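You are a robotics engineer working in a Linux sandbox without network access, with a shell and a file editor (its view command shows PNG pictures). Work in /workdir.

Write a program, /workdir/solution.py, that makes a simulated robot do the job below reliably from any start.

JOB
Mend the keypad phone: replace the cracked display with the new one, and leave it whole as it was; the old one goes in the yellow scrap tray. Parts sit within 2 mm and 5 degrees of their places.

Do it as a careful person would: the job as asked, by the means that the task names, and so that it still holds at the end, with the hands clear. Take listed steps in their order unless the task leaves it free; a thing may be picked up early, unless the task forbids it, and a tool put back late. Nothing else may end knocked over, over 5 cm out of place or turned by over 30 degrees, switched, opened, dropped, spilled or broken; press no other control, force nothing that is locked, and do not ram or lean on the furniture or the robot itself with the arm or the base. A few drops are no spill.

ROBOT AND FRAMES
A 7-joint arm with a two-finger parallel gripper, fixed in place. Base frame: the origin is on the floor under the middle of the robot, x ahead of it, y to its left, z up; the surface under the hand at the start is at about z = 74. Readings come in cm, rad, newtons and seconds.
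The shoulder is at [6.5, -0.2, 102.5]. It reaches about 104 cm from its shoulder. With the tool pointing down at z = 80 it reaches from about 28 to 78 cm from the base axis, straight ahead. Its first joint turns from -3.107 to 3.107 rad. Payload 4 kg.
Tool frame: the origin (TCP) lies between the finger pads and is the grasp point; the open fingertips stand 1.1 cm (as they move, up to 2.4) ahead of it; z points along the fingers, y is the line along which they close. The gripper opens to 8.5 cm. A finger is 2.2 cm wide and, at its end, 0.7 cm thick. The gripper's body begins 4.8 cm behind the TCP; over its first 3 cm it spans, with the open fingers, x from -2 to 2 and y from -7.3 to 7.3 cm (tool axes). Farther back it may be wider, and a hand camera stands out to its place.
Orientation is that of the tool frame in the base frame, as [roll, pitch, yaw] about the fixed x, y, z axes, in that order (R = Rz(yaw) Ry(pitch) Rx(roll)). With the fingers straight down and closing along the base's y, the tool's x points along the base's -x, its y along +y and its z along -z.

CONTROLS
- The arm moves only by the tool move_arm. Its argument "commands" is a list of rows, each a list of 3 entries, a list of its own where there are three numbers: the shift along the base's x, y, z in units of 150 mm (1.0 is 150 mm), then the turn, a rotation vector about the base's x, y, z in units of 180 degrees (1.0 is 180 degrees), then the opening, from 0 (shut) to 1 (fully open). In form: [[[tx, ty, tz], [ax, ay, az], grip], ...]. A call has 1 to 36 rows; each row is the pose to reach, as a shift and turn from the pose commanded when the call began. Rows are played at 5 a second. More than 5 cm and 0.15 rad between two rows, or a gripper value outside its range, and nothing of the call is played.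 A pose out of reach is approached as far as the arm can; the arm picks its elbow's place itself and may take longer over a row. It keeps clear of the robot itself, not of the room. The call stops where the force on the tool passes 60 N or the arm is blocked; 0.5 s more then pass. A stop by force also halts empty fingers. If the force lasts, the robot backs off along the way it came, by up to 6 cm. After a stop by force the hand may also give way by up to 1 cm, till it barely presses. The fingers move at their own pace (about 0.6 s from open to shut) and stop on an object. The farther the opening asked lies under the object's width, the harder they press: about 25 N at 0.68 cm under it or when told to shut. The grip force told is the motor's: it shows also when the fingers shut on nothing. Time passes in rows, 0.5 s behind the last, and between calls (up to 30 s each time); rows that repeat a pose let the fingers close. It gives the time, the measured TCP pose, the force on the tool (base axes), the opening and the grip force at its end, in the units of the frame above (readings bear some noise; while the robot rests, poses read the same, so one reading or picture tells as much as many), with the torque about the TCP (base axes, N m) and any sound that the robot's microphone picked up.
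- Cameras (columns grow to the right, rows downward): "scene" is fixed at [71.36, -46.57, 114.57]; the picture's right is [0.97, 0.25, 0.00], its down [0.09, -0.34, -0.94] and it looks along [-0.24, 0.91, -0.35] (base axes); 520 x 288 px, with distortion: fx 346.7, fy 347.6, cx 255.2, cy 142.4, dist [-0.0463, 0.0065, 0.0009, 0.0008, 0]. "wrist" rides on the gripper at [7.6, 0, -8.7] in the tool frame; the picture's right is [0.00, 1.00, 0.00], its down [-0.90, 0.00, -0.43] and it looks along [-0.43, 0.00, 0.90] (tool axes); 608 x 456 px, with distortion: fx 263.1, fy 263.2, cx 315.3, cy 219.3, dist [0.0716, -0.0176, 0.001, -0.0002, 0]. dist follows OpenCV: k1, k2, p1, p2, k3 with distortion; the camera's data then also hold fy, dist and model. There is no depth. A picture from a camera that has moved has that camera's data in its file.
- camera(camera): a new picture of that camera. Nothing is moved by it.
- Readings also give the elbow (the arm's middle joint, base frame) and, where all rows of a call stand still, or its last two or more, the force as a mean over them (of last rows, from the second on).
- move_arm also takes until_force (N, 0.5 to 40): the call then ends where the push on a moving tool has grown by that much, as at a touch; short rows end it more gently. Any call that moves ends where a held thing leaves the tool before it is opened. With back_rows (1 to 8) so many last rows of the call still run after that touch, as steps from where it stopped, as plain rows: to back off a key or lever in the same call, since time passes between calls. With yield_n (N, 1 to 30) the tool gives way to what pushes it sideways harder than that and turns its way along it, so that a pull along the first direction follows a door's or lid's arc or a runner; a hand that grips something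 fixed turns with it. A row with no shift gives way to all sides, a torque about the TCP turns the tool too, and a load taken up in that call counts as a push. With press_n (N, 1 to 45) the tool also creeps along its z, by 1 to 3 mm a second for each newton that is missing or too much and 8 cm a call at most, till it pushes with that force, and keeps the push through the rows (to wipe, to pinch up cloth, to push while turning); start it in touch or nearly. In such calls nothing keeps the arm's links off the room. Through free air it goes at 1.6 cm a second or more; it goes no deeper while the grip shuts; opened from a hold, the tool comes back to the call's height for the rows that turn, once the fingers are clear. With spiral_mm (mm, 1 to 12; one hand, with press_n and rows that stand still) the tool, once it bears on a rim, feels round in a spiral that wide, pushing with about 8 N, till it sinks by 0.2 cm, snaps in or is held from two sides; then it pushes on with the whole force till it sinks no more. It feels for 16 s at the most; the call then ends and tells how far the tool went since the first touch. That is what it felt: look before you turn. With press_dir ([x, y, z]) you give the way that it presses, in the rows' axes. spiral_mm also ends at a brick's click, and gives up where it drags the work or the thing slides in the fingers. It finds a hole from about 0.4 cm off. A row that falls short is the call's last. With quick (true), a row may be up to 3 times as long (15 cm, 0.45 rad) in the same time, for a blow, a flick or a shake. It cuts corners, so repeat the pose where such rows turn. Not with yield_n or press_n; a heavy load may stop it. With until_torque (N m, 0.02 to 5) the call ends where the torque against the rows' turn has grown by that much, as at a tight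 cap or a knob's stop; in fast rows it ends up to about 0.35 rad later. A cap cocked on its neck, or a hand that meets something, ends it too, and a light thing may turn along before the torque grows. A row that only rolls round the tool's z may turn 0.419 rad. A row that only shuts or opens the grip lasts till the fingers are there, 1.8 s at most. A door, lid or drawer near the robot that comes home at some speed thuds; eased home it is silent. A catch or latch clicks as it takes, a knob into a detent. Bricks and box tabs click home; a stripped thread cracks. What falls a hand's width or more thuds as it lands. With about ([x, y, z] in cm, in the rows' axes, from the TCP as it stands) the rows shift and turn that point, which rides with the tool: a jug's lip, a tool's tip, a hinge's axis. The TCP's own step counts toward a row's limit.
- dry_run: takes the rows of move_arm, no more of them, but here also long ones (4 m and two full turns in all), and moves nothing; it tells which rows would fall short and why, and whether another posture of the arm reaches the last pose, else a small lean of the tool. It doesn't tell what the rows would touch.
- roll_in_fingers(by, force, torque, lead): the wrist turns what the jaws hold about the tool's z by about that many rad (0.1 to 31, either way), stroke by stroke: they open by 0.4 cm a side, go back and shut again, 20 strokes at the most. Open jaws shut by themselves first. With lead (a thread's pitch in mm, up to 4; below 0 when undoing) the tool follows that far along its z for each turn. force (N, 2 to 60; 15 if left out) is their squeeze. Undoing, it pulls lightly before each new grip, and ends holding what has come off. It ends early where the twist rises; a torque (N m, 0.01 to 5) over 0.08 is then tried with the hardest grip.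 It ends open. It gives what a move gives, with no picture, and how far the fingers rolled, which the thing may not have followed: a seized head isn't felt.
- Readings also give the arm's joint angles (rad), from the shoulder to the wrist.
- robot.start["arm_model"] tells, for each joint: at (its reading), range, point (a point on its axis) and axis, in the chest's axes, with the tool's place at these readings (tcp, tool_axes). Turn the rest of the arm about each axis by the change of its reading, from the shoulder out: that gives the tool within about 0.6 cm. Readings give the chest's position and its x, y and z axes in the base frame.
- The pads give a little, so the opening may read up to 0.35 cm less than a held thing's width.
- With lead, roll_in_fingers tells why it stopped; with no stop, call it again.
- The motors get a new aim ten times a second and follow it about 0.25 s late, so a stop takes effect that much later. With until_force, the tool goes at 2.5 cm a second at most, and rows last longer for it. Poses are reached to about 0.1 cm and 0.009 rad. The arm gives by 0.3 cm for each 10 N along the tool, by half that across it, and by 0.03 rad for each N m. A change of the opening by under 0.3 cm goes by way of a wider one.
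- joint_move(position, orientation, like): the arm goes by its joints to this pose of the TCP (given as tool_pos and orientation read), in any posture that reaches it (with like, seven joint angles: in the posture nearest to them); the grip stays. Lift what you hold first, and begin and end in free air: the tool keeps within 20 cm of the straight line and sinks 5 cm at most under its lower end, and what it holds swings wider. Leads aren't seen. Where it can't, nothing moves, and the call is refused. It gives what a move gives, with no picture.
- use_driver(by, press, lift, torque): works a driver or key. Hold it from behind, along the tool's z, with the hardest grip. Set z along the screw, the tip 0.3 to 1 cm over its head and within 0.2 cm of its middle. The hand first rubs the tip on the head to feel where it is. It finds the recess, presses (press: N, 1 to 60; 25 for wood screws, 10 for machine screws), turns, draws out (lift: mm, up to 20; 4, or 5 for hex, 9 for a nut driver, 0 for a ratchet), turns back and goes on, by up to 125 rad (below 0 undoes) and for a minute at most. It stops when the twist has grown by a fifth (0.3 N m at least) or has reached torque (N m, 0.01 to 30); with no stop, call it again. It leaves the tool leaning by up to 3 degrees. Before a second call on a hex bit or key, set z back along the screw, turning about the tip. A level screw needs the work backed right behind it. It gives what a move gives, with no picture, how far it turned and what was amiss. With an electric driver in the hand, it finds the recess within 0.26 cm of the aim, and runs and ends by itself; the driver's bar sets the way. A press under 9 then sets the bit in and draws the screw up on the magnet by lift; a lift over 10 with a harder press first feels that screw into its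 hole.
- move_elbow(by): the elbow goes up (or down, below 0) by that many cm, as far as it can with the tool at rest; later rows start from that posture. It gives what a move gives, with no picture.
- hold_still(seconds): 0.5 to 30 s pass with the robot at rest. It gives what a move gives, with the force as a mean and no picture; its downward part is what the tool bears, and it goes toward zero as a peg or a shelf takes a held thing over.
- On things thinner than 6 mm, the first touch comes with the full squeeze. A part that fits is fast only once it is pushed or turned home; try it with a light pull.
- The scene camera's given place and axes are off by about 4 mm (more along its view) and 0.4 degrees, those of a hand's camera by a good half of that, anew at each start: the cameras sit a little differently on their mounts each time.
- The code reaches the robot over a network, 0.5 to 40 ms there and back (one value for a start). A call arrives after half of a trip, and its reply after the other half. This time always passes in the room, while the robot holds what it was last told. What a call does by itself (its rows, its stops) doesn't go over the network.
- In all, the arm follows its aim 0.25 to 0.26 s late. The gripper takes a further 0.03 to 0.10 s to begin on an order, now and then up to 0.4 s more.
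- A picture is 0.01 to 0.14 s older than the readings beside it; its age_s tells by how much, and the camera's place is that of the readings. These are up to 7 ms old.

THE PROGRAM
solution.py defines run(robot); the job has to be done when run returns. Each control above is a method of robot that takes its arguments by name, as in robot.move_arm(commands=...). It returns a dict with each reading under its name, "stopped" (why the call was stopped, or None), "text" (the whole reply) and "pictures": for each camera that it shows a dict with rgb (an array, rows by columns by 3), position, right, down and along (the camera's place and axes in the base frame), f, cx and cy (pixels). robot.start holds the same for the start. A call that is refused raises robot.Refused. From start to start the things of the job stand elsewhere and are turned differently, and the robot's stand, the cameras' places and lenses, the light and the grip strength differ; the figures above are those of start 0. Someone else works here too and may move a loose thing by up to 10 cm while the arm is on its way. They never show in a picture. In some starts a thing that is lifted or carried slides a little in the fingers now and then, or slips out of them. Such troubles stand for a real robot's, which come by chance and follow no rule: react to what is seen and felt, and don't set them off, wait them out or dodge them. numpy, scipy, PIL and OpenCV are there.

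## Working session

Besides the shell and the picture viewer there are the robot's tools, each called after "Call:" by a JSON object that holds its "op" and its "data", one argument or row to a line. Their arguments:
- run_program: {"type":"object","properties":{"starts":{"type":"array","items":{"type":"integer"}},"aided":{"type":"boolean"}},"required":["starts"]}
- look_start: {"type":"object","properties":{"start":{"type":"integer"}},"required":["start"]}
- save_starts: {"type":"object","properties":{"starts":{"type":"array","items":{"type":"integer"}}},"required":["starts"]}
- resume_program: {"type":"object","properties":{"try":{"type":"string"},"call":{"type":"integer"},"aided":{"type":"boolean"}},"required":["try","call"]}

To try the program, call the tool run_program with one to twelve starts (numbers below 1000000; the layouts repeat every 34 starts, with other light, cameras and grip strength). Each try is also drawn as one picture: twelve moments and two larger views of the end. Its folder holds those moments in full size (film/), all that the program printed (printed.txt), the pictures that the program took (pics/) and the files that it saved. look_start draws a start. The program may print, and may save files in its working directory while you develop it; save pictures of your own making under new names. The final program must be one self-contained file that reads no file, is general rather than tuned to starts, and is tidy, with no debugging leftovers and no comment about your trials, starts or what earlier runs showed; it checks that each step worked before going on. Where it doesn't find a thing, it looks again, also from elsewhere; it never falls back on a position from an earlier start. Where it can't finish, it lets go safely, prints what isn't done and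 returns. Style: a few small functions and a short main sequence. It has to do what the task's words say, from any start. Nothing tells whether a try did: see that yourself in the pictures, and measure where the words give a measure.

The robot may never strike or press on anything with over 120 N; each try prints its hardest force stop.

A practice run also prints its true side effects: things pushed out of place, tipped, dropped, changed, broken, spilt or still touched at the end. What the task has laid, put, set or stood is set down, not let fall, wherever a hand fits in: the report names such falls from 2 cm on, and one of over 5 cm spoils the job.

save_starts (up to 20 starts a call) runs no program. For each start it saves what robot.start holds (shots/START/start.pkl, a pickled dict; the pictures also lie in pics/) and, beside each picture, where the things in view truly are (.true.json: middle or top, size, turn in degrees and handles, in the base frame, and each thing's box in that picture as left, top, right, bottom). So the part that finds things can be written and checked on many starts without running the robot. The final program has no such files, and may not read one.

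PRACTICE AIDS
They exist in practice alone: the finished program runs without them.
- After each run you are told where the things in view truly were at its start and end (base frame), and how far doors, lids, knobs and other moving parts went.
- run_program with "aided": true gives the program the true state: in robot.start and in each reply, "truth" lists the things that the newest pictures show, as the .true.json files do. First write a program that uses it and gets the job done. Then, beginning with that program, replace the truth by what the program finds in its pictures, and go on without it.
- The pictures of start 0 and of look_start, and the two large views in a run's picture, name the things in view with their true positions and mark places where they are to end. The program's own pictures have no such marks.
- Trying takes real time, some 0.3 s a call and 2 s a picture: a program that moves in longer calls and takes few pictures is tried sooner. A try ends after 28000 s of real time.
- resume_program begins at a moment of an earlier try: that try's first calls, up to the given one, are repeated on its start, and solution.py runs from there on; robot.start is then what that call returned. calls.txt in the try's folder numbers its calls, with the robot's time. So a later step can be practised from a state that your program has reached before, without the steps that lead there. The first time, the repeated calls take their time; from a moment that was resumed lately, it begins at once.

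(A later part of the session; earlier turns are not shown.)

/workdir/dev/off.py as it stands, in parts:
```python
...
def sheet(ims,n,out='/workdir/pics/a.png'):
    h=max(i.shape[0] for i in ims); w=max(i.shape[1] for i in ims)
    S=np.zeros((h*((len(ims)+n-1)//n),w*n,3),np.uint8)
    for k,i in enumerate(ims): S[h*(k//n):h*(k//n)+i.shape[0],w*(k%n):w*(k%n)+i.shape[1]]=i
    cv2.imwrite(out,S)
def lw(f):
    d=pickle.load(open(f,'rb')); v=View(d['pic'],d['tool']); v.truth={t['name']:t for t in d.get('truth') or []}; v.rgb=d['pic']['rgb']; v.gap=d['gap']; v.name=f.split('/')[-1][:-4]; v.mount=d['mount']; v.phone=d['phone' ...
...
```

Call:
{"op": "run_program", "data": {
  "starts": [15,20,23,24,25,26],
  "aided": true
}}

```text
start 15: the program ran to its end; ended at 498 s after 374 calls; force stops 0; side effects: none; picture: runs/016_start15/film.png
truly, at the start (base frame, cm): new display middle [20.6, 63.9, 75.5], turned -68.0 degrees; phone keypad middle [27.7, 47.5, 78.1], turned -45.0 degrees; display retainer middle [31.4, 51.2, 77.9], turned -45.0 degrees; red front shell middle [29.7, 49.5, 77.9], turned -45.0 degrees; cracked display middle [31.4, 51.2, 78.0], turned -45.0 degrees; scrap top [57.3, 21.9, 74.4], turned -45.0 degrees; clamped keypad phone middle [29.6, 49.4, 76.0], turned -45.0 degrees; repair leaflet middle [62.9, 50.5, 87.3], turned -42.0 degrees; yellow scrap tray middle [57.3, 21.9, 75.2], turned -45.0 degrees; display rest middle [20.6, 63.9, 74.6], turned -68.0 degrees
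truly, at the end (base frame, cm): new display middle [20.6, 63.9, 75.5], turned -68.0 degrees; phone keypad middle [27.7, 47.5, 78.1], turned -45.0 degrees; display retainer middle [31.4, 51.2, 77.9], turned -45.0 degrees; red front shell middle [31.4, 47.8, 77.4], turned -47.0 degrees; cracked display middle [31.4, 51.2, 78.0], turned -45.0 degrees; scrap top [57.3, 21.9, 74.4], turned -45.0 degrees; clamped keypad phone middle [29.6, 49.4, 76.0], turned -45.0 degrees; display rest middle [20.6, 63.9, 74.6], turned -68.0 degrees; repair leaflet middle [62.9, 50.5, 87.3], turned -42.0 degrees; purple test plug middle [4.9, 63.4, 74.5], turned 45.0 degrees; blue test plug middle [1.9, 61.4, 74.6], turned 45.0 degrees; yellow test plug middle [-0.2, 58.6, 74.6], turned 45.0 degrees; yellow scrap tray middle [57.3, 21.9, 75.2], turned -45.0 degrees; test speaker middle [6.4, 76.4, 78.5], turned -45.0 degrees; stock carton of wick middle [41.6, 86.3, 78.2], turned -47.0 degrees
Mishap: injected
Mishap: the hand was stopped in row 9: the force on the tool changed by as much as was asked; the commanded pose now lies on the row's line, as far along as the tool got
Mishap: the hand was stopped in row 9: the force on the tool changed by as much as was asked; the commanded pose now lies on the row's line, as far along as the tool got
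Mishap: the hand was stopped in row 11: the force on the tool changed by as much as was asked; the commanded pose now lies on the row's line, as far along as the tool got
Mishap: the hand was stopped in row 8: the force on the tool changed by as much as was asked; the commanded pose now lies on the row's line, as far along as the tool got
Mishap: the hand was stopped in row 9: the force on the tool changed by as much as was asked; the commanded pose now lies on the row's line, as far along as the tool got
Mishap: the hand was stopped in row 11: the force on the tool changed by as much as was asked; the commanded pose now lies on the row's line, as far along as the tool got
Mishap: the hand was stopped in row 9: the force on the tool changed by as much as was asked; the commanded pose now lies on the row's line, as far along as the tool got
Not done: take off the front shell; take off the retainer; put the cracked display in the tray; put in the new display; clip on the retainer; clip on the front shell

start 20: the program ran to its end; ended at 737 s after 582 calls; force stops 0; side effects: none; picture: runs/016_start20/film.png
truly, at the start (base frame, cm): new display middle [17.7, 53.9, 75.5], turned -17.0 degrees; phone keypad middle [31.3, 44.0, 78.1], turned -45.0 degrees; red front shell middle [33.2, 46.0, 77.9], turned -45.0 degrees; cracked display middle [34.9, 47.7, 78.0], turned -45.0 degrees; scrap top [60.8, 18.4, 74.4], turned -45.0 degrees; clamped keypad phone middle [33.2, 45.9, 76.0], turned -45.0 degrees; display rest middle [17.7, 53.9, 74.6], turned -17.0 degrees; purple test plug middle [8.4, 59.9, 74.5], turned 45.0 degrees; yellow test plug middle [3.3, 55.1, 74.6], turned 45.0 degrees; blue test plug middle [5.4, 57.9, 74.6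], turned 45.0 degrees; test speaker middle [9.9, 72.8, 78.5], turned -45.0 degrees; repair leaflet middle [56.1, 55.7, 87.3], turned -54.0 degrees
truly, at the end (base frame, cm): new display middle [35.0, 47.6, 78.0], turned -45.0 degrees; phone keypad middle [31.3, 44.0, 78.1], turned -45.0 degrees; display retainer middle [46.3, 32.8, 74.3], turned 135.0 degrees; red front shell middle [40.8, 38.0, 74.6], turned -45.0 degrees; cracked display middle [60.5, 18.4, 74.6], turned -45.0 degrees; scrap top [60.8, 18.4, 74.4], turned -45.0 degrees; clamped keypad phone middle [33.2, 45.9, 76.0], turned -45.0 degrees; yellow scrap tray middle [60.8, 18.4, 75.2], turned -45.0 degrees; repair leaflet middle [56.1, 55.7, 87.3], turned -54.0 degrees; display rest middle [17.7, 53.9, 74.6], turned -17.0 degrees
Mishap: injected
Mishap: injected
Mishap: injected
Mishap: injected
Mishap: the retainer has moved
Not done: clip on the retainer; clip on the front shell

start 23: the program ran to its end; ended at 669 s after 528 calls; force stops 0; side effects: none; picture: runs/016_start23/film.png
truly, at the start (base frame, cm): new display middle [36.5, 52.7, 75.5], turned -39.0 degrees; phone keypad middle [48.9, 47.5, 78.1], turned -45.0 degrees; red front shell middle [50.9, 49.5, 77.9], turned -45.0 degrees; cracked display middle [52.6, 51.2, 78.0], turned -45.0 degrees; scrap top [78.5, 21.9, 74.4], turned -45.0 degrees; yellow test plug middle [21.0, 58.6, 74.6], turned 45.0 degrees; blue test plug middle [23.1, 61.4, 74.6], turned 45.0 degrees
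truly, at the end (base frame, cm): new display middle [36.5, 52.7, 75.5], turned -39.0 degrees; phone keypad middle [48.9, 47.5, 78.1], turned -45.0 degrees; display retainer middle [64.3, 36.3, 74.3], turned -45.0 degrees; red front shell middle [58.8, 41.8, 74.6], turned -45.0 degrees; cracked display middle [57.5, 46.5, 74.9], turned 135.0 degrees; scrap top [78.5, 21.9, 74.4], turned -45.0 degrees; clamped keypad phone middle [50.8, 49.4, 76.0], turned -45.0 degrees; display rest middle [36.5, 52.7, 74.6], turned -39.0 degrees; repair leaflet middle [74.8, 60.3, 87.3], turned -42.0 degrees; purple test plug middle [26.1, 63.4, 74.5], turned 45.0 degrees; blue test plug middle [23.1, 61.4, 74.6], turned 45.0 degrees; yellow test plug middle [21.0, 58.6, 74.6], turned 45.0 degrees; test speaker middle [27.6, 76.4, 78.5], turned -45.0 degrees; yellow scrap tray middle [78.5, 21.9, 75.2], turned -45.0 degrees
Mishap: injected
Mishap: injected
Mishap: injected
Mishap: the hand was stopped in row 7: the force on the tool changed by as much as was asked; the commanded pose now lies on the row's line, as far along as the tool got
Mishap: the cracked display has moved
Mishap: the cracked display has moved
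Mishap: the hand was stopped in row 4: the force on the tool changed by as much as was asked; the commanded pose now lies on the row's line, as far along as the tool got
Mishap: the hand was stopped in row 7: the force on the tool changed by as much as was asked; the commanded pose now lies on the row's line, as far along as the tool got
Mishap: the hand was stopped in row 6: the force on the tool changed by as much as was asked; the commanded pose now lies on the row's line, as far along as the tool got
Mishap: the cracked display has moved
Not done: put the cracked display in the tray; put in the new display; clip on the retainer; clip on the front shell

start 24: the program ran to its end; ended at 441 s after 468 calls; force stops 0; side effects: kp phone was pushed out of place; picture: runs/016_start24/film.png
truly, at the start (base frame, cm): new display middle [21.6, 53.4, 75.5], turned -37.0 degrees; phone keypad middle [34.8, 47.5, 78.1], turned -45.0 degrees; red front shell middle [36.8, 49.5, 77.9], turned -45.0 degrees; cracked display middle [38.5, 51.2, 78.0], turned -45.0 degrees; scrap top [64.3, 21.9, 74.4], turned -45.0 degrees; display rest middle [21.6, 53.4, 74.6], turned -37.0 degrees; clamped keypad phone middle [36.7, 49.4, 76.0], turned -45.0 degrees; yellow test plug middle [6.8, 58.6, 74.6], turned 45.0 degrees; purple test plug middle [11.9, 63.4, 74.5], turned 45.0 degrees; blue test plug middle [9.0, 61.4, 74.6], turned 45.0 degrees
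truly, at the end (base frame, cm): new display middle [21.6, 53.4, 75.5], turned -37.0 degrees; phone keypad middle [48.3, 35.4, 78.9], turned -3.0 degrees; red front shell middle [47.3, 38.5, 74.5], turned -67.0 degrees; cracked display middle [45.0, 42.4, 74.2], turned 113.0 degrees; scrap top [64.3, 21.9, 74.4], turned -45.0 degrees; clamped keypad phone middle [48.4, 38.1, 76.9], turned -3.0 degrees; yellow scrap tray middle [64.3, 21.9, 75.2], turned -45.0 degrees; repair leaflet middle [65.6, 58.4, 87.3], turned -45.0 degrees; display rest middle [21.6, 53.4, 74.6], turned -37.0 degrees
Mishap: injected
Mishap: injected
Mishap: the hand was stopped in row 7: the force on the tool changed by as much as was asked; the commanded pose now lies on the row's line, as far along as the tool got
Mishap: the scrap tray was not found
Mishap: the scrap tray was not found
Mishap: the scrap tray was not found
Mishap: the scrap tray was not found
Mishap: the scrap tray was not found
Not done: put the cracked display in the tray; put in the new display; clip on the retainer; clip on the front shell

start 25: the program ran to its end; ended at 911 s after 574 calls; force stops 0; side effects: none; picture: runs/016_start25/film.png
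truly, at the start (base frame, cm): new display middle [21.7, 65.8, 75.5], turned -76.0 degrees; phone keypad middle [27.7, 47.5, 78.1], turned -45.0 degrees; display retainer middle [31.4, 51.2, 77.9], turned -45.0 degrees; red front shell middle [29.7, 49.5, 77.9], turned -45.0 degrees; cracked display middle [31.4, 51.2, 78.0], turned -45.0 degrees; scrap top [57.3, 21.9, 74.4], turned -45.0 degrees; yellow scrap tray middle [57.3, 21.9, 75.2], turned -45.0 degrees; repair leaflet middle [58.8, 54.7, 87.3], turned -40.0 degrees; clamped keypad phone middle [29.6, 49.4, 76.0], turned -45.0 degrees
truly, at the end (base frame, cm): new display middle [21.7, 65.8, 75.5], turned -76.0 degrees; phone keypad middle [27.7, 47.5, 78.1], turned -45.0 degrees; display retainer middle [31.4, 51.2, 77.9], turned -45.0 degrees; red front shell middle [36.2, 44.6, 74.6], turned 138.0 degrees; cracked display middle [31.4, 51.2, 78.0], turned -45.0 degrees; scrap top [57.3, 21.9, 74.4], turned -45.0 degrees; clamped keypad phone middle [29.6, 49.4, 76.0], turned -45.0 degrees; repair leaflet middle [58.8, 54.7, 87.3], turned -40.0 degrees; yellow scrap tray middle [57.3, 21.9, 75.2], turned -45.0 degrees; display rest middle [21.7, 65.8, 74.6], turned -76.0 degrees; purple test plug middle [4.9, 63.4, 74.5], turned 45.0 degrees
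Mishap: injected
Mishap: the front shell was not found
Mishap: the front shell was not found
Mishap: the front shell was not found
Mishap: the front shell was not found
Mishap: the front shell was not found
Mishap: the front shell was not found
Mishap: the front shell was not found
Not done: take off the front shell; take off the retainer; put the cracked display in the tray; put in the new display; clip on the retainer; clip on the front shell

start 26: the program ran to its end; ended at 659 s after 515 calls; force stops 0; side effects: none; picture: runs/016_start26/film.png
truly, at the start (base frame, cm): new display middle [32.9, 61.7, 75.5], turned -80.0 degrees; phone keypad middle [38.3, 44.0, 78.1], turned -45.0 degrees; red front shell middle [40.3, 46.0, 77.9], turned -45.0 degrees; cracked display middle [42.0, 47.7, 78.0], turned -45.0 degrees; scrap top [67.9, 18.4, 74.4], turned -45.0 degrees; yellow test plug middle [10.4, 55.1, 74.6], turned 45.0 degrees; clamped keypad phone middle [40.2, 45.9, 76.0], turned -45.0 degrees; blue test plug middle [12.5, 57.9, 74.6], turned 45.0 degrees; purple test plug middle [15.5, 59.9, 74.5], turned 45.0 degrees; display rest middle [32.9, 61.7, 74.6], turned -80.0 degrees; test speaker middle [17.0, 72.8, 78.5], turned -45.0 degrees
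truly, at the end (base frame, cm): new display middle [42.0, 47.7, 78.0], turned -45.0 degrees; phone keypad middle [38.3, 44.0, 78.1], turned -45.0 degrees; display retainer middle [51.7, 33.9, 74.3], turned 136.0 degrees; red front shell middle [46.4, 40.1, 74.6], turned -44.0 degrees; cracked display middle [67.9, 18.3, 74.6], turned -45.0 degrees; scrap top [67.8, 18.4, 74.4], turned -45.0 degrees; clamped keypad phone middle [40.2, 45.9, 76.0], turned -45.0 degrees; repair leaflet middle [67.5, 54.4, 87.3], turned -45.0 degrees; yellow scrap tray middle [67.8, 18.4, 75.2], turned -45.0 degrees; display rest middle [32.9, 61.7, 74.6], turned -80.0 degrees
Mishap: injected
Mishap: injected
Mishap: injected
Mishap: injected
Not done: clip on the retainer; clip on the front shell
```

```bash
cd /workdir; python dev/ev.py 016 | grep -v "not found" | cut -c1-140 | awk '/^==/{n=0} {n++; if(n<19) print}'
```

```text
== 016_start15 Not done: take off the front shell; take off the retainer; put the cracked display in the tray; put in the new display; clip 
  #65 INJECT front shell [ 1.7 -0.1] -> [ 2.5 -0.1 3.4] yaw -2.00 tilt 40
  #73 sight phone 17 13 0.57 rel [ 0.04 -0. 0. ] [ 0. 0. -0.] ERR [ 0.03 0.15 -0. ] yaw -0.2 tilt 0
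  #73 sight phone 17 13 0.57 rel [ 0.04 -0. 0. ] [ 0. 0. -0.] ERR [ 0.03 0.15 -0. ] yaw -0.2 tilt 0
  #85 sight phone 17 13 0.56 rel [ 0.02 -0. 0. ] [ 0. 0. -0.] ERR [ 0. 0.15 -0. ] yaw -0.2 tilt 0
  #91 sight phone 27 13 0.47 rel [ 0. -0. 0.] [0. 0. 0.1] ERR [-0.02 0.15 -0. ] yaw -0.0 tilt 0
  #97 sight phone 17 13 0.56 rel [ 0. -0. 0.] [ 0. 0. -0.] ERR [-0.01 0.15 -0. ] yaw -0.2 tilt 0
  #103 sight phone 27 13 0.51 rel [ 0.06 -0.84 0. ] [0. 0. 0.1] ERR [ 0.05 -0.68 -0. ] yaw -0.1 tilt 0
  #109 sight phone 17 13 0.55 rel [ 0.02 -0.01 0. ] [ 0. 0. -0.1] ERR [ 0.01 0.14 -0. ] yaw -0.2 tilt 0
  #109 pick front shell lean 0.00 grip 2
  #116 MISHAP row 9: the force on the tool changed 
  #125 sight phone 17 13 0.60 rel [-0.03 0. 0. ] [0. 0. 0.2] ERR [-0.01 0.15 -0. ] yaw -0.0 tilt 0
  #125 sight phone 17 13 0.60 rel [-0.03 0. 0. ] [0. 0. 0.2] ERR [-0.01 0.15 -0. ] yaw -0.0 tilt 0
  #137 sight phone 17 13 0.55 rel [-0.04 0.01 0. ] [0. 0. 0.1] ERR [-0.01 0.16 -0. ] yaw -0.1 tilt 0
  #149 pick front shell lean 0.00 grip 3
  #157 MISHAP row 9: the force on the tool changed 
  #166 sight phone 17 13 0.57 rel [0. 0.01 0. ] [ 0. 0. -0.1] ERR [-0. 0.16 -0. ] yaw -0.2 tilt 0
  #166 sight phone 17 13 0.57 rel [0. 0.01 0. ] [ 0. 0. -0.1] ERR [-0. 0.16 -0. ] yaw -0.2 tilt 0
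== 016_start20 Not done: clip on the retainer; clip on the front shell 583
  #94 INJECT retainer [15.6 0.4] -> [15.5 0.5 0.3] yaw -1.00 tilt 0
  #135 INJECT cracked display [3.6 2.2] -> [6.5 2.6 0.9] yaw 0.00 tilt 26
  #179 pick cracked display lean 0.00 grip 3
   #195 MOVED cracked display [60.5, 18.4, 75.2] [60.5, 18.4, 74.6] -45.0 -45.0 0
  #243 INJECT new display [-3.8 0.6] -> [-7.7 0.7 0.9] yaw 36.00 tilt 15
  #306 pick retainer lean 0.00 grip 3
  #351 INJECT retainer [2. 2.2] -> [4.3 2. 3.5] yaw 179.00 tilt 107
   #351 MOVED display retainer [37.7, 44.3, 77.5] [39.0, 42.9, 75.6] 134.0 135.0 172
  #371 pick retainer lean 0.00 grip 5
   #385 MOVED display retainer [39.0, 42.9, 75.6] [38.8, 42.7, 75.6] 135.0 135.0 172
   #424 MOVED display retainer [46.1, 32.9, 74.3] [45.7, 33.2, 74.4] 135.0 136.0 179
  #435 REGRIP
   #439 MOVED display retainer [45.9, 33.1, 74.6] [45.9, 33.2, 74.3] 134.0 134.0 180
  #472 held retainer 0.84 [-0.05 0.17 -0.35] [3.7 0.9 0.1] rel [-0.19 2.6 4.49] [3.7 0.7 0.3] ERR [ 0.01 0.18 -0.14] yaw -179.8 tilt 175
  #472 REGRIP
   #476 MOVED display retainer [46.2, 32.9, 74.7] [46.1, 32.8, 74.3] 135.0 136.0 180
  #511 held retainer 0.87 [-0.05 0.08 -0.11] [-7.8 -0.9 -0.4] rel [-0.1 2.39 4.7 ] [-8.1 -1. -0.1] ERR [ 0.02 0.05 -0.23] yaw -179.1 tilt 18
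== 016_start23 Not done: put the cracked display in the tray; put in the new display; clip on the retainer; clip on the front shell 529
  #60 INJECT front shell [5.1 0. ] -> [5.1 0. 2. ] yaw 1.00 tilt 0
  #80 pick front shell lean 0.00 grip 3
  #128 INJECT retainer [4.5 1.9] -> [6.2 2.6 1.2] yaw 0.00 tilt 27
  #178 pick retainer lean 0.00 grip 3
  #228 INJECT cracked display [2.4 2.2] -> [6.8 2.6 0.9] yaw 180.00 tilt 156
  #290 pick cracked display lean -0.32 grip 5
  #292 MISHAP row 7: the force on the tool changed 
  #331 pick cracked display lean -0.36 grip 7
  #336 MISHAP the cracked display has moved
  #375 pick cracked display lean 0.36 grip 8
  #380 MISHAP the cracked display has moved
  #419 pick cracked display lean 0.12 grip 1
  #422 MISHAP row 4: the force on the tool changed 
  #461 pick cracked display lean 0.32 grip 6
  #463 MISHAP row 7: the force on the tool changed 
  #491 pick cracked display lean -0.34 grip 3
  #493 MISHAP row 6: the force on the tool changed 
== 016_start24 Not done: put the cracked display in the tray; put in the new display; clip on the retainer; clip on the front shell 469
  #92 INJECT retainer [17.1 0.4] -> [16.8 0.2 0.3] yaw -5.00 tilt 0
  #134 INJECT cracked display [5.8 2.1] -> [7.7 2.1 0.9] yaw 181.00 tilt 156
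  #178 pick cracked display lean 0.00 grip 5
  #180 MISHAP row 7: the force on the tool changed 
  #221 pick cracked display lean 0.00 grip 6
   #236 MOVED phone keypad [34.7, 47.5, 78.1] [34.6, 47.4, 78.6] -45.0 -45.0 3
   #236 MOVED clamped keypad phone [36.7, 49.4, 76.0] [36.5, 49.3, 76.4] -45.0 -45.0 3
   #237 MOVED phone keypad [34.6, 47.4, 78.6] [35.1, 47.7, 81.2] -45.0 -45.0 19
   #237 MOVED clamped keypad phone [36.5, 49.3, 76.4] [36.4, 49.1, 78.4] -45.0 -45.0 19
   #238 MOVED phone keypad [35.1, 47.7, 81.2] [48.3, 36.6, 81.0] -45.0 -4.0 17
   #238 MOVED display retainer [48.7, 37.7, 74.3] [50.2, 34.7, 74.3] -50.0 -68.0 0
   #238 MOVED red front shell [44.7, 41.8, 74.6] [47.2, 38.5, 74.6] -44.0 -68.0 0
   #238 MOVED clamped keypad phone [36.4, 49.1, 78.4] [48.5, 38.6, 78.3] -45.0 -4.0 17
   #239 ['out of reach, approached as far as the arm can: row 7 (row 7: joint 7 at its end (1 is at the shoulder); short by 1.4 cm and 0.07 
   #240 ['out of reach, approached as far as the arm can: row 1 (row 1: joint 7 at its end (1 is at the shoulder); short by 0.6 cm and 0.017
  #242 HOME MOVED
   #243 ['out of reach, approached as far as the arm can: row 1 (row 1: joint 7 at its end (1 is at the shoulder); short by 0.8 cm and 0.105
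== 016_start25 Not done: take off the front shell; take off the retainer; put the cracked display in the tray; put in the new display; clip 
  #60 INJECT front shell [1.9 0. ] -> [4.3 0.1 4. ] yaw 183.00 tilt 97
   #60 MOVED red front shell [32.8, 46.6, 78.0] [33.0, 46.4, 77.9] 138.0 138.0 103
   #61 MOVED red front shell [33.0, 46.4, 77.9] [36.2, 44.6, 74.6] 138.0 138.0 180
  #191 sight front shell 17 13 0.38 rel [ 8.3 1.17 -0.21] [ -9.4 8. -179.6] ERR [ 0.22 0.04 -0.23] yaw -2.7 tilt 180
  #241 sight front shell 17 13 0.32 rel [ 7.99 0.95 -0.1 ] [-10.1 -11.9 0.6] ERR [-0.09 -0.18 -0.12] yaw -181.3 tilt 180
  #452 sight front shell 17 13 0.39 rel [ 8.21 1.18 -0.03] [ -4. 9.3 -179.3] ERR [ 0.13 0.06 -0.06] yaw -2.4 tilt 180
   p {'score': '0.54', 'calibration': 0.86, 'stays': 0.78, 'top': '73.98'}
== 016_start26 Not done: clip on the retainer; clip on the front shell 516
  #58 INJECT front shell [8.6 0.1] -> [8.6 0.2 0.6] yaw 0.00 tilt 0
  #93 INJECT retainer [0.4 2.4] -> [0.6 2.4 4.2] yaw 0.00 tilt 9
  #194 INJECT new display [-1.4 2.7] -> [-1.4 2.7 4.2] yaw -2.00 tilt 0
  #208 OFF new display [-1.48 0.37 0.16] [ 0. 0. -2.07]
  #260 INJECT retainer [11.4 0.9] -> [14.8 1.1 0.3] yaw 180.00 tilt 180
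  #296 held retainer 0.84 [ 0.02 0.4 -0.08] [ 6.4 -0.3 0.7] rel [-0.02 2.81 4.74] [ 6.6 -0.3 0.8] ERR [ 0.01 0.39 -0.08] yaw -179.3 tilt 179
  #296 REGRIP
   #300 MOVED display retainer [51.7, 34.1, 74.6] [51.6, 34.1, 74.3] 134.0 134.0 180
  #328 held retainer 0.84 [-0. 0.32 -0.43] [ 7.6 1.2 -1. ] rel [-0.17 2.69 4.49] [ 7.6 1.2 -1.2] ERR [ 0.01 0.39 -0.43] yaw -181.3 tilt 180
  #328 REGRIP
   #333 MOVED display retainer [51.9, 34.0, 74.7] [51.8, 34.0, 74.3] 136.0 136.0 180
  #360 held retainer 0.82 [-0.03 0.4 -0.36] [ 6.6 1.3 -1.2] rel [-0.11 2.89 4.48] [ 6.6 1.2 -0.6] ERR [ 0. 0.41 -0.44] yaw -180.7 tilt 180
  #360 REGRIP
   #365 MOVED display retainer [51.8, 34.1, 74.7] [51.7, 34.0, 74.3] 136.0 135.0 180
   #393 MOVED display retainer [51.7, 34.0, 74.3] [51.5, 34.3, 74.3] 135.0 137.0 180
  #404 held retainer 0.61 [0.02 0.16 0.28] [1. 2.2 0.3] rel [0.05 2.65 5.16] [1.2 2. 0.1] ERR [0.37 0.24 0.24] yaw -181.0 tilt 175
  #404 REGRIP
```

View /workdir/runs/016_start24/film.png

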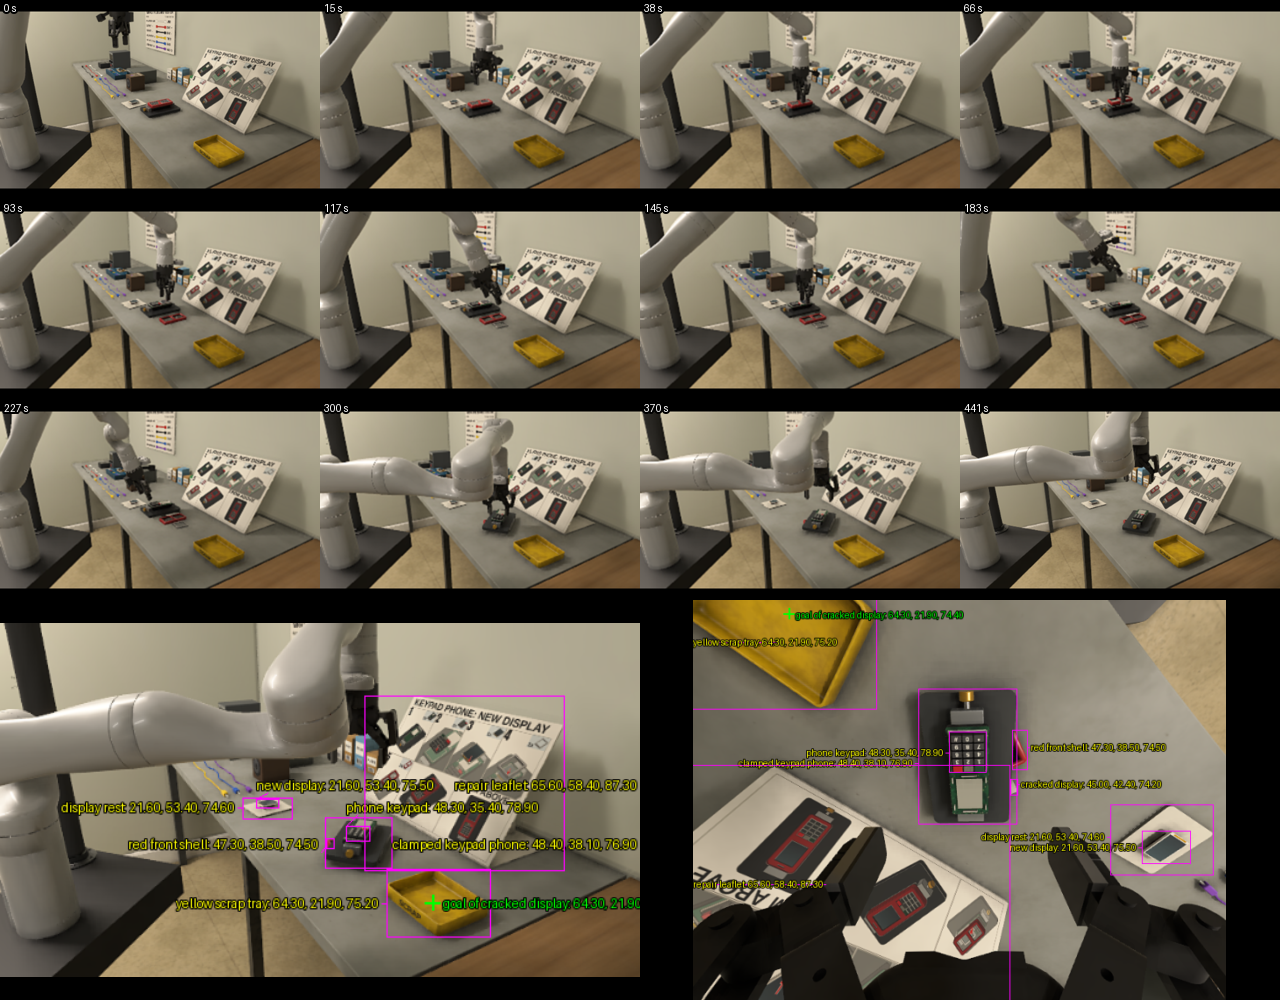

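```bash
cd /workdir; for s in 24 23 20; do echo == $s; grep "sight cracked" runs/016_start$s/log.txt | sed 's/sight cracked display//; s/  */ /g' | awk '$4>0.42' | cut -c1-110 | head -14; done; awk '$1>=234 && $1<=237' runs/016_start24/moves.txt | cut -c1-110; grep "sight retainer" runs/016_start23/log.txt | sed 's/  */ /g' | cut -c1-120 | sed -n 3,14p; grep "sight retainer" runs/016_start26/log.txt | sed 's/  */ /g' | cut -c1-120 | sed -n '12,15p'
cd dev; python - <<'E'
from off import *
import glob
def near(d,k):
    fs=glob.glob('../runs/%s/v*.pkl'%d); return lw(min(fs,key=lambda f:abs(int(f[-7:-4])-k)))
L=[('016_start15',70),('016_start23',243),('016_start23',134),('016_start24',149),('016_start25',69),('016_start26',275),('016_start26',278),('016_start20',150)]
ims=[cv2.resize(np.ascontiguousarray(near(d,k).rgb[110:350,170:460,::-1]),None,fx=1.25,fy=1.25) for d,k in L]
sheet(ims,4)
E
```

```text
== 24
#118 17 1 1.00 rel [0.01 2.45 3.86] [0. 0. 0.1] ERR [-0.02 0.01 0.05] yaw -0.1 tilt 0
#118 17 1 1.00 rel [0.01 2.45 3.86] [0. 0. 0.1] ERR [-0.02 0.01 0.05] yaw -0.1 tilt 0
#148 17 13 0.48 rel [-0.11 -4.9 0.74] [-1.8 -4. 91.2] ERR [-7.84 -6.88 0.73] yaw -89.9 tilt 156
#160 27 13 0.55 rel [-0.61 -2.83 1.05] [ 0. 0. 89.3] ERR [-8.32 -4.81 1.04] yaw -92.0 tilt 156
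#166 17 13 0.45 rel [-10.32 -5.76 3.72] [ 0. 0. -80.8] ERR [-18.06 -7.66 3.7 ] yaw -262.1 tilt 156
#172 27 13 0.59 rel [ 0.29 -2.93 1.68] [-12.3 -6.9 -2.4] ERR [-7.42 -4.92 1.67] yaw -182.9 tilt 156
#178 17 13 0.61 rel [-0.09 -3.52 0.74] [6.7 1.8 0.8] ERR [-7.81 -5.5 0.73] yaw -180.4 tilt 156
#195 17 13 0.48 rel [-0.06 -3.41 1.08] [7.5 0.5 0.6] ERR [-7.78 -5.4 1.07] yaw -180.6 tilt 156
#195 17 13 0.54 rel [ 0.18 -3.4 1.1 ] [ 7.7 -0.7 0.6] ERR [-7.54 -5.39 1.08] yaw -180.7 tilt 156
#202 27 13 0.56 rel [-0.34 -4.42 1.01] [ 2.7 3.8 -90. ] ERR [-8.06 -6.4 1. ] yaw -271.3 tilt 156
#208 17 13 0.59 rel [-0.27 -3.77 2.18] [ 5.2 5.2 -89.6] ERR [-7.99 -5.75 2.16] yaw -271.0 tilt 156
#215 27 13 0.57 rel [-13.45 -8.15 3.92] [11.3 -5.9 8. ] ERR [-21.21 -10.01 3.91] yaw -173.8 tilt 156
#221 17 13 0.51 rel [-12.69 -7.09 2.73] [-9. 0.4 7.7] ERR [-20.45 -8.97 2.72] yaw -173.7 tilt 156
== 23
#215 17 1 0.98 rel [-0.01 2.44 3.86] [ 0. 0. -0.1] ERR [-0.01 0.03 0.05] yaw -0.1 tilt 0
#215 17 1 0.98 rel [-0.01 2.44 3.86] [ 0. 0. -0.1] ERR [-0.01 0.03 0.05] yaw -0.1 tilt 0
#242 17 13 0.63 rel [ 0.17 -4.42 1.93] [ 4. -5.5 90.4] ERR [-6.48 -7.11 1.91] yaw -89.5 tilt 156
#248 17 13 0.43 rel [-0.29 -5.58 0.09] [-7.1 1.8 91.3] ERR [-6.91 -8.28 0.08] yaw -88.8 tilt 156
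#254 27 13 0.55 rel [-0.61 -3.3 -0.04] [ 6.2 13.7 87.7] ERR [-7.28 -6. -0.05] yaw -91.3 tilt 156
#260 17 13 0.51 rel [ 0.01 -3.5 0.85] [ 8.1 -2.1 1.3] ERR [-6.65 -6.2 0.83] yaw -178.9 tilt 156
#266 27 13 0.53 rel [ 0.79 -3. 1.3 ] [ -8.8 -15.2 -2.6] ERR [-5.88 -5.68 1.29] yaw -181.5 tilt 156
#272 17 13 0.47 rel [-0.09 -3.5 1.28] [ 0. 0. -0.] ERR [-6.75 -6.19 1.27] yaw -180.0 tilt 156
#278 27 13 0.57 rel [-0.74 -2.75 0.26] [0. 0. 0.1] ERR [-7.42 -5.45 0.25] yaw -179.9 tilt 156
#284 17 13 0.53 rel [ 0.13 -3.61 0.86] [ 7.1 2.3 -0.9] ERR [-6.53 -6.3 0.84] yaw -180.8 tilt 156
#307 17 13 0.56 rel [-0.19 -3.76 2.37] [ 8.3 -2.7 88.6] ERR [-6.85 -6.46 2.36] yaw -91.5 tilt 156
#307 17 13 0.56 rel [-0.19 -3.75 2.39] [ 8.5 -2.8 88.4] ERR [-6.85 -6.45 2.38] yaw -91.7 tilt 156
#313 27 13 0.55 rel [-0.18 -2.85 1.78] [-3.2 1.9 -0.4] ERR [-6.85 -5.54 1.77] yaw -180.5 tilt 156
#319 17 13 0.58 rel [-0.12 -3.83 2.31] [ 7.4 -3.8 89.1] ERR [-6.78 -6.53 2.3 ] yaw -91.0 tilt 156
== 20
#121 17 1 1.00 rel [0.01 2.44 3.9 ] [0. 0. 0.1] ERR [0.07 0.02 0.07] yaw 0.1 tilt 0
#121 17 1 1.00 rel [0.01 2.44 3.9 ] [0. 0. 0.1] ERR [0.07 0.02 0.07] yaw 0.1 tilt 0
#149 17 13 0.69 rel [6.79 2.76 0.9 ] [3.5 9.1 2. ] ERR [0.28 0.11 0.87] yaw 2.3 tilt 26
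#155 17 13 0.59 rel [6.82 2.72 0.7 ] [-0.5 4.1 0.5] ERR [0.31 0.08 0.66] yaw 0.5 tilt 26
#161 27 13 0.91 rel [6.75 2.77 0.78] [-3.4 9.8 -1.2] ERR [0.24 0.12 0.75] yaw -1.5 tilt 26
#167 17 13 0.57 rel [6.81 2.74 0.59] [-0.6 3.7 0.6] ERR [0.3 0.09 0.56] yaw 0.5 tilt 26
#173 27 13 0.54 rel [-15.54 -4.22 3.33] [ -6.8 1.5 -61. ] ERR [-22.2 -6.38 3.3 ] yaw -61.0 tilt 26
#179 17 13 0.49 rel [-16.48 -4.49 2.94] [ 0. 0. 28.5] ERR [-23.14 -6.62 2.9 ] yaw 28.5 tilt 26
#204 17 13 1.00 rel [38.71 -0.17 0.44] [ 0. 0. -0.] ERR [-0.05 0. 0.01] yaw -0.1 tilt 0
#204 17 1 1.00 rel [38.71 -0.17 0.44] [ 0. 0. -0.] ERR [-0.05 0. 0.01] yaw -0.1 tilt 0
234 286.4 [-0.   -3.06  2.19] [ -0.3 -10.7 179.7] F [4.1 0.5 0.4] gap 4.67 [34.38 47.18 78.31] 
235 287.8 [-0.01 -3.07  2.18] [ -0.3 -10.7 179.7] F [3.4 0.7 0.1] gap 4.67 [34.37 47.18 78.3 ] 
236 289.1 [-0.02 -3.09  2.15] [ -0.3 -10.5 179.7] F [3.4 0.5 0.2] gap 4.67 [34.35 47.18 78.28] 
237 290.8 [-0.04 -3.27  2.72] [   0.1    9.  -179.3] F [ -0.2  -0.4 -15. ] gap 4.67 [34.24 47.08 78.85] 
#136 sight retainer 17 17 0.00 rel [4.45 2.17 4.85] [0. 0. 1.8] ERR [-1.77 -0.42 4.84] yaw 1.7 tilt 27
#142 sight retainer 27 17 0.63 rel [-0.05 3.23 0.46] [ 5.7 -9.3 -0.4] ERR [-6.29 0.55 0.44] yaw -0.9 tilt 27
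#148 sight retainer 17 17 0.00 rel [-0.02 3.24 0.46] [ 4.3 -10.1 -1.2] ERR [-6.26 0.56 0.44] yaw -1.6 tilt 27
#154 sight retainer 27 17 0.63 rel [0.44 2.35 0.4 ] [-1.9 4.5 -0.1] ERR [-5.78 -0.32 0.38] yaw -0.2 tilt 27
#160 sight retainer 17 17 0.00 rel [0.49 2.32 0.36] [-0.7 -8.4 -0.3] ERR [-5.73 -0.34 0.35] yaw -0.3 tilt 27
#166 sight retainer 27 17 1.00 rel [6.09 2.55 0.95] [-0.1 27.1 0.3] ERR [-0.13 -0.01 0.94] yaw 0.3 tilt 27
#172 sight retainer 17 5 1.00 rel [6.06 2.53 0.94] [ 0.4 27.4 0.1] ERR [-0.16 -0.03 0.92] yaw 0.1 tilt 27
#203 sight retainer 17 5 1.00 rel [18.78 0.16 0.01] [0. 0. 0.1] ERR [-0.03 0. -0. ] yaw 0.1 tilt 0
#203 sight retainer 17 5 1.00 rel [18.78 0.16 0.01] [0. 0. 0.1] ERR [-0.03 0. -0. ] yaw 0.1 tilt 0
#315 sight retainer 17 17 0.79 rel [16.47 -0.34 -0.09] [ 0. 0. -0.6] ERR [ 0.09 0.01 -0.11] yaw -179.7 tilt 180
#348 sight retainer 17 17 0.79 rel [16.67 -0.24 -0.09] [0. 0. 1.] ERR [ 0.09 0.06 -0.11] yaw -180.2 tilt 180
#348 sight retainer 17 17 0.79 rel [16.67 -0.24 -0.09] [0. 0. 1.] ERR [ 0.09 0.06 -0.11] yaw -180.2 tilt 180
#380 sight retainer 17 17 0.74 rel [16.54 -0.27 -0.11] [ 1.4 -3.9 0.5] ERR [ 0.02 0.09 -0.13] yaw -179.7 tilt 180
```

View /workdir/pics/a.png

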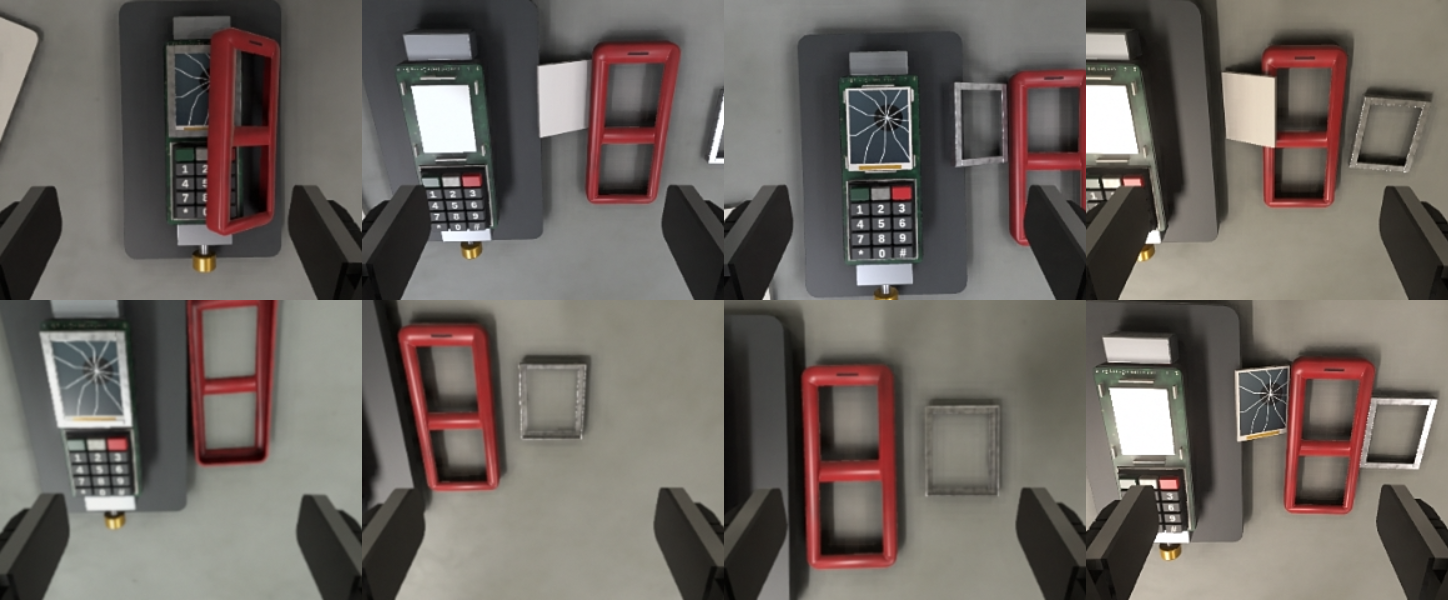

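```bash
cd /workdir; ls; ls dev; cat dev/build.sh; wc -l dev/p*.py; cat dev/p1_head.py dev/p2_model.py
```

```text
__pycache__
dev
lay.py
pics
runs
shots
solution.py
start0
M14.npy
bak
build.sh
corr14.npy
e1.py
e2.py
e3.py
e4.py
e5.py
e6.py
ev.py
lib.py
m1.py
m10.py
m11.py
m12.py
m13.py
m14.py
m15.py
m16.py
m17.py
m18.py
m19.py
m2.py
m20.py
m21.py
m22.py
m23.py
m24.py
m3.py
m4.py
m5.py
m6.py
m7.py
m8.py
m9.py
mont.py
off.py
p1_head.py
p2_model.py
p3_vision.py
p4_hand.py
p5_job.py
p6_dev.py
ret.pkl
vis.py
#!/bin/bash
cd /workdir/dev
if [ "$1" = final ]; then cat p1_head.py p2_model.py p3_vision.py p4_hand.py p5_job.py | grep -v '#D$' > ../solution.py
else cat p1_head.py p2_model.py p3_vision.py p4_hand.py p5_job.py p6_dev.py | sed "s/^INJECT = 0.0/INJECT = ${1:-0.0}/" > ../solution.py; fi
python -m py_compile ../solution.py && wc -l ../solution.py
   57 dev/p1_head.py
   63 dev/p2_model.py
  166 dev/p3_vision.py
  150 dev/p4_hand.py
  357 dev/p5_job.py
   99 dev/p6_dev.py
  892 total
"""Replace the cracked display of the clamped keypad phone.

Lengths are in cm, angles in rad, forces in N; poses are 4 x 4 matrices in the base frame.
A thing's own frame lies in the middle of its underside, with y toward the phone's earpiece.
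Things are found by fitting their edges to pictures of the wrist camera.
"""
import re
from contextlib import suppress
from dataclasses import dataclass
from typing import Callable

import cv2
import numpy as np
from numpy.linalg import inv, norm
from scipy.ndimage import gaussian_filter1d
from scipy.optimize import least_squares
from scipy.spatial.transform import Rotation


# ---------------------------------------------------------------- geometry

def pose(xyz=(0, 0, 0), turn=(0, 0, 0)):
    frame = np.eye(4)
    frame[:3, :3] = Rotation.from_rotvec(turn).as_matrix()
    frame[:3, 3] = xyz
    return frame


def apply(frame, points):
    return points @ frame[:3, :3].T + frame[:3, 3]


def turn_of(frame):
    return Rotation.from_matrix(frame[:3, :3]).as_rotvec()


def yaw_of(frame):
    return np.arctan2(frame[1, 0], frame[0, 0])


def tilt_of(frame):
    return np.arccos(min(frame[2, 2], 1))


def level(frame, z=None):
    """The same place and heading without tilt, at height z if that is given."""
    return pose([*frame[:2, 3], frame[2, 3] if z is None else z], [0, 0, yaw_of(frame)])


def raised(frame, by):
    return pose([0, 0, by]) @ frame


def apart(a, b):
    return norm(a[:2, 3] - b[:2, 3])


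# ---------------------------------------------------------------- the things

LIGHT, RED, YELLOW, EITHER = range(4)  # what rises across an edge; EITHER: light rises or falls


def outline(half, y0, y1, z, channel, sign, x=0.0, trim=0.25, pitch=0.25):
    """Edge points of a rectangle as rows (x, y, z, nx, ny, channel); sign 1: higher outside."""
    def spread(a, b):
        return np.linspace(a + trim, b - trim, int((b - a - 2 * trim) / pitch) + 1) if b - a > 2 * trim else []
    sides = [(x + s * half, y, z, s * sign, 0, channel) for y in spread(y0, y1) for s in (-1, 1)]
    ends = [(x + u, y, z, 0, s * sign, channel) for u in spread(-half, half) for y, s in ((y0, -1), (y1, 1))]
    return sides + ends


@dataclass(eq=False)
class Thing:
    name: str
    edges: np.ndarray
    blocks: tuple  # its bulk, as boxes (middle x, middle y, width, length, height); the first is its outline
    turns: tuple = (0, np.pi)  # the headings at which it looks different
    test: Callable = None  # tells it from things with like edges
    seat: tuple = None  # a part's place in the phone's frame
    grips: tuple = ()  # as (middle x, middle y, turn, width); a part is fitted with the first
    tips: float = 0.12  # height of the gripping fingertips over its underside
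    play: float = 0.3  # how far it may slide in the fingers and still be fitted
    rails: float = 0.0  # finger gap at which the tips press its clips home; 0: it has no clips
    at: np.ndarray = None  # where it was last seen

    def __post_init__(self):
        self.size, self.height = np.array(self.blocks[0][2:4]), max(block[4] for block in self.blocks)

    def depth(self, points):
        """How far under its top the deepest of the points lies."""
        own = apply(inv(self.at), points)
        return max(((height - own[:, 2]) * (abs(own[:, :2] - [x, y]) < [width / 2, length / 2]).all(1)).max()
                   for x, y, width, length, height in self.blocks)


def grips(width, length, aside):
    """Grips across a part's width and, with the hand turned either way, across its length."""
    return ([(0, y, 0, width) for y in (0, -aside, aside)]
            + [(x, 0, turn, length) for x in (0, -0.7, 0.7) for turn in (np.pi / 2, -np.pi / 2)])


SHELL = np.array(outline(1.641, 0.395, 4.59, 1.065, RED, 1) + outline(1.753, -4.904, -0.727, 1.08, RED, 1)
                 + outline(0.6, 5.06, 5.23, 1.11, RED, 1, trim=0.1, pitch=0.12))
RETAINER = np.array(outline(2.076, -2.572, 2.565, 0.63, EITHER, 1) + outline(1.643, -2.165, 2.145, 0.62, EITHER, 1))
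GOLD_STRIP = [(x, -2.032, 0.315, 0, -1, YELLOW) for x in np.linspace(-1, 1, 16)]
DISPLAY = np.array(outline(1.635, -1.922, 2.137, 0.3, LIGHT, 1, pitch=0.2) + GOLD_STRIP)
KEYS = [point for x in (-1.156, 0, 1.156) for y in -1.171 - 0.8175 * np.arange(5)
        for point in outline(0.492, y - 0.318, y + 0.318, 4.46, LIGHT, -1, x, trim=0.18)]
JAW = [point for point in outline(1.686, 5.45, 6.896, 3.075, LIGHT, -1) if point[1] > 5.45]
CLAMP = np.array(KEYS + JAW + outline(5.218, -8.39, 8.415, 1.3, LIGHT, 1, trim=1, pitch=0.8))
CLOSED_PHONE = np.vstack([CLAMP, SHELL + [0, 0, 3.3, 0, 0, 0]])
TRAY = np.array(outline(6.48, -5.48, 5.48, 2.32, YELLOW, -1, trim=1, pitch=0.6))
RETAINER_RIM = np.array(outline(1.86, -2.37, 2.36, 0.63, LIGHT, 1, trim=0, pitch=0.1))[:, :3]

CLAMP_BLOCKS = (0, 0, 10.5, 16.9, 1.3), (0, -1.5, 5, 17, 3.5), (0, -2.8, 3.7, 4.3, 4.5)
TRAY_BLOCKS = ((0, 0, 13, 11, 0.4), *((x, 0, 0.4, 11, 2.4) for x in (-6.3, 6.3)),
               *((0, y, 13, 0.4, 2.4) for y in (-5.3, 5.3)))
SHELL_GRIPS = [(0, y, 0, 5.05) for y in (0, -2.5, 2.5)] + [(0, -0.17, turn, 1.12) for turn in (np.pi / 2, -np.pi / 2)]
```

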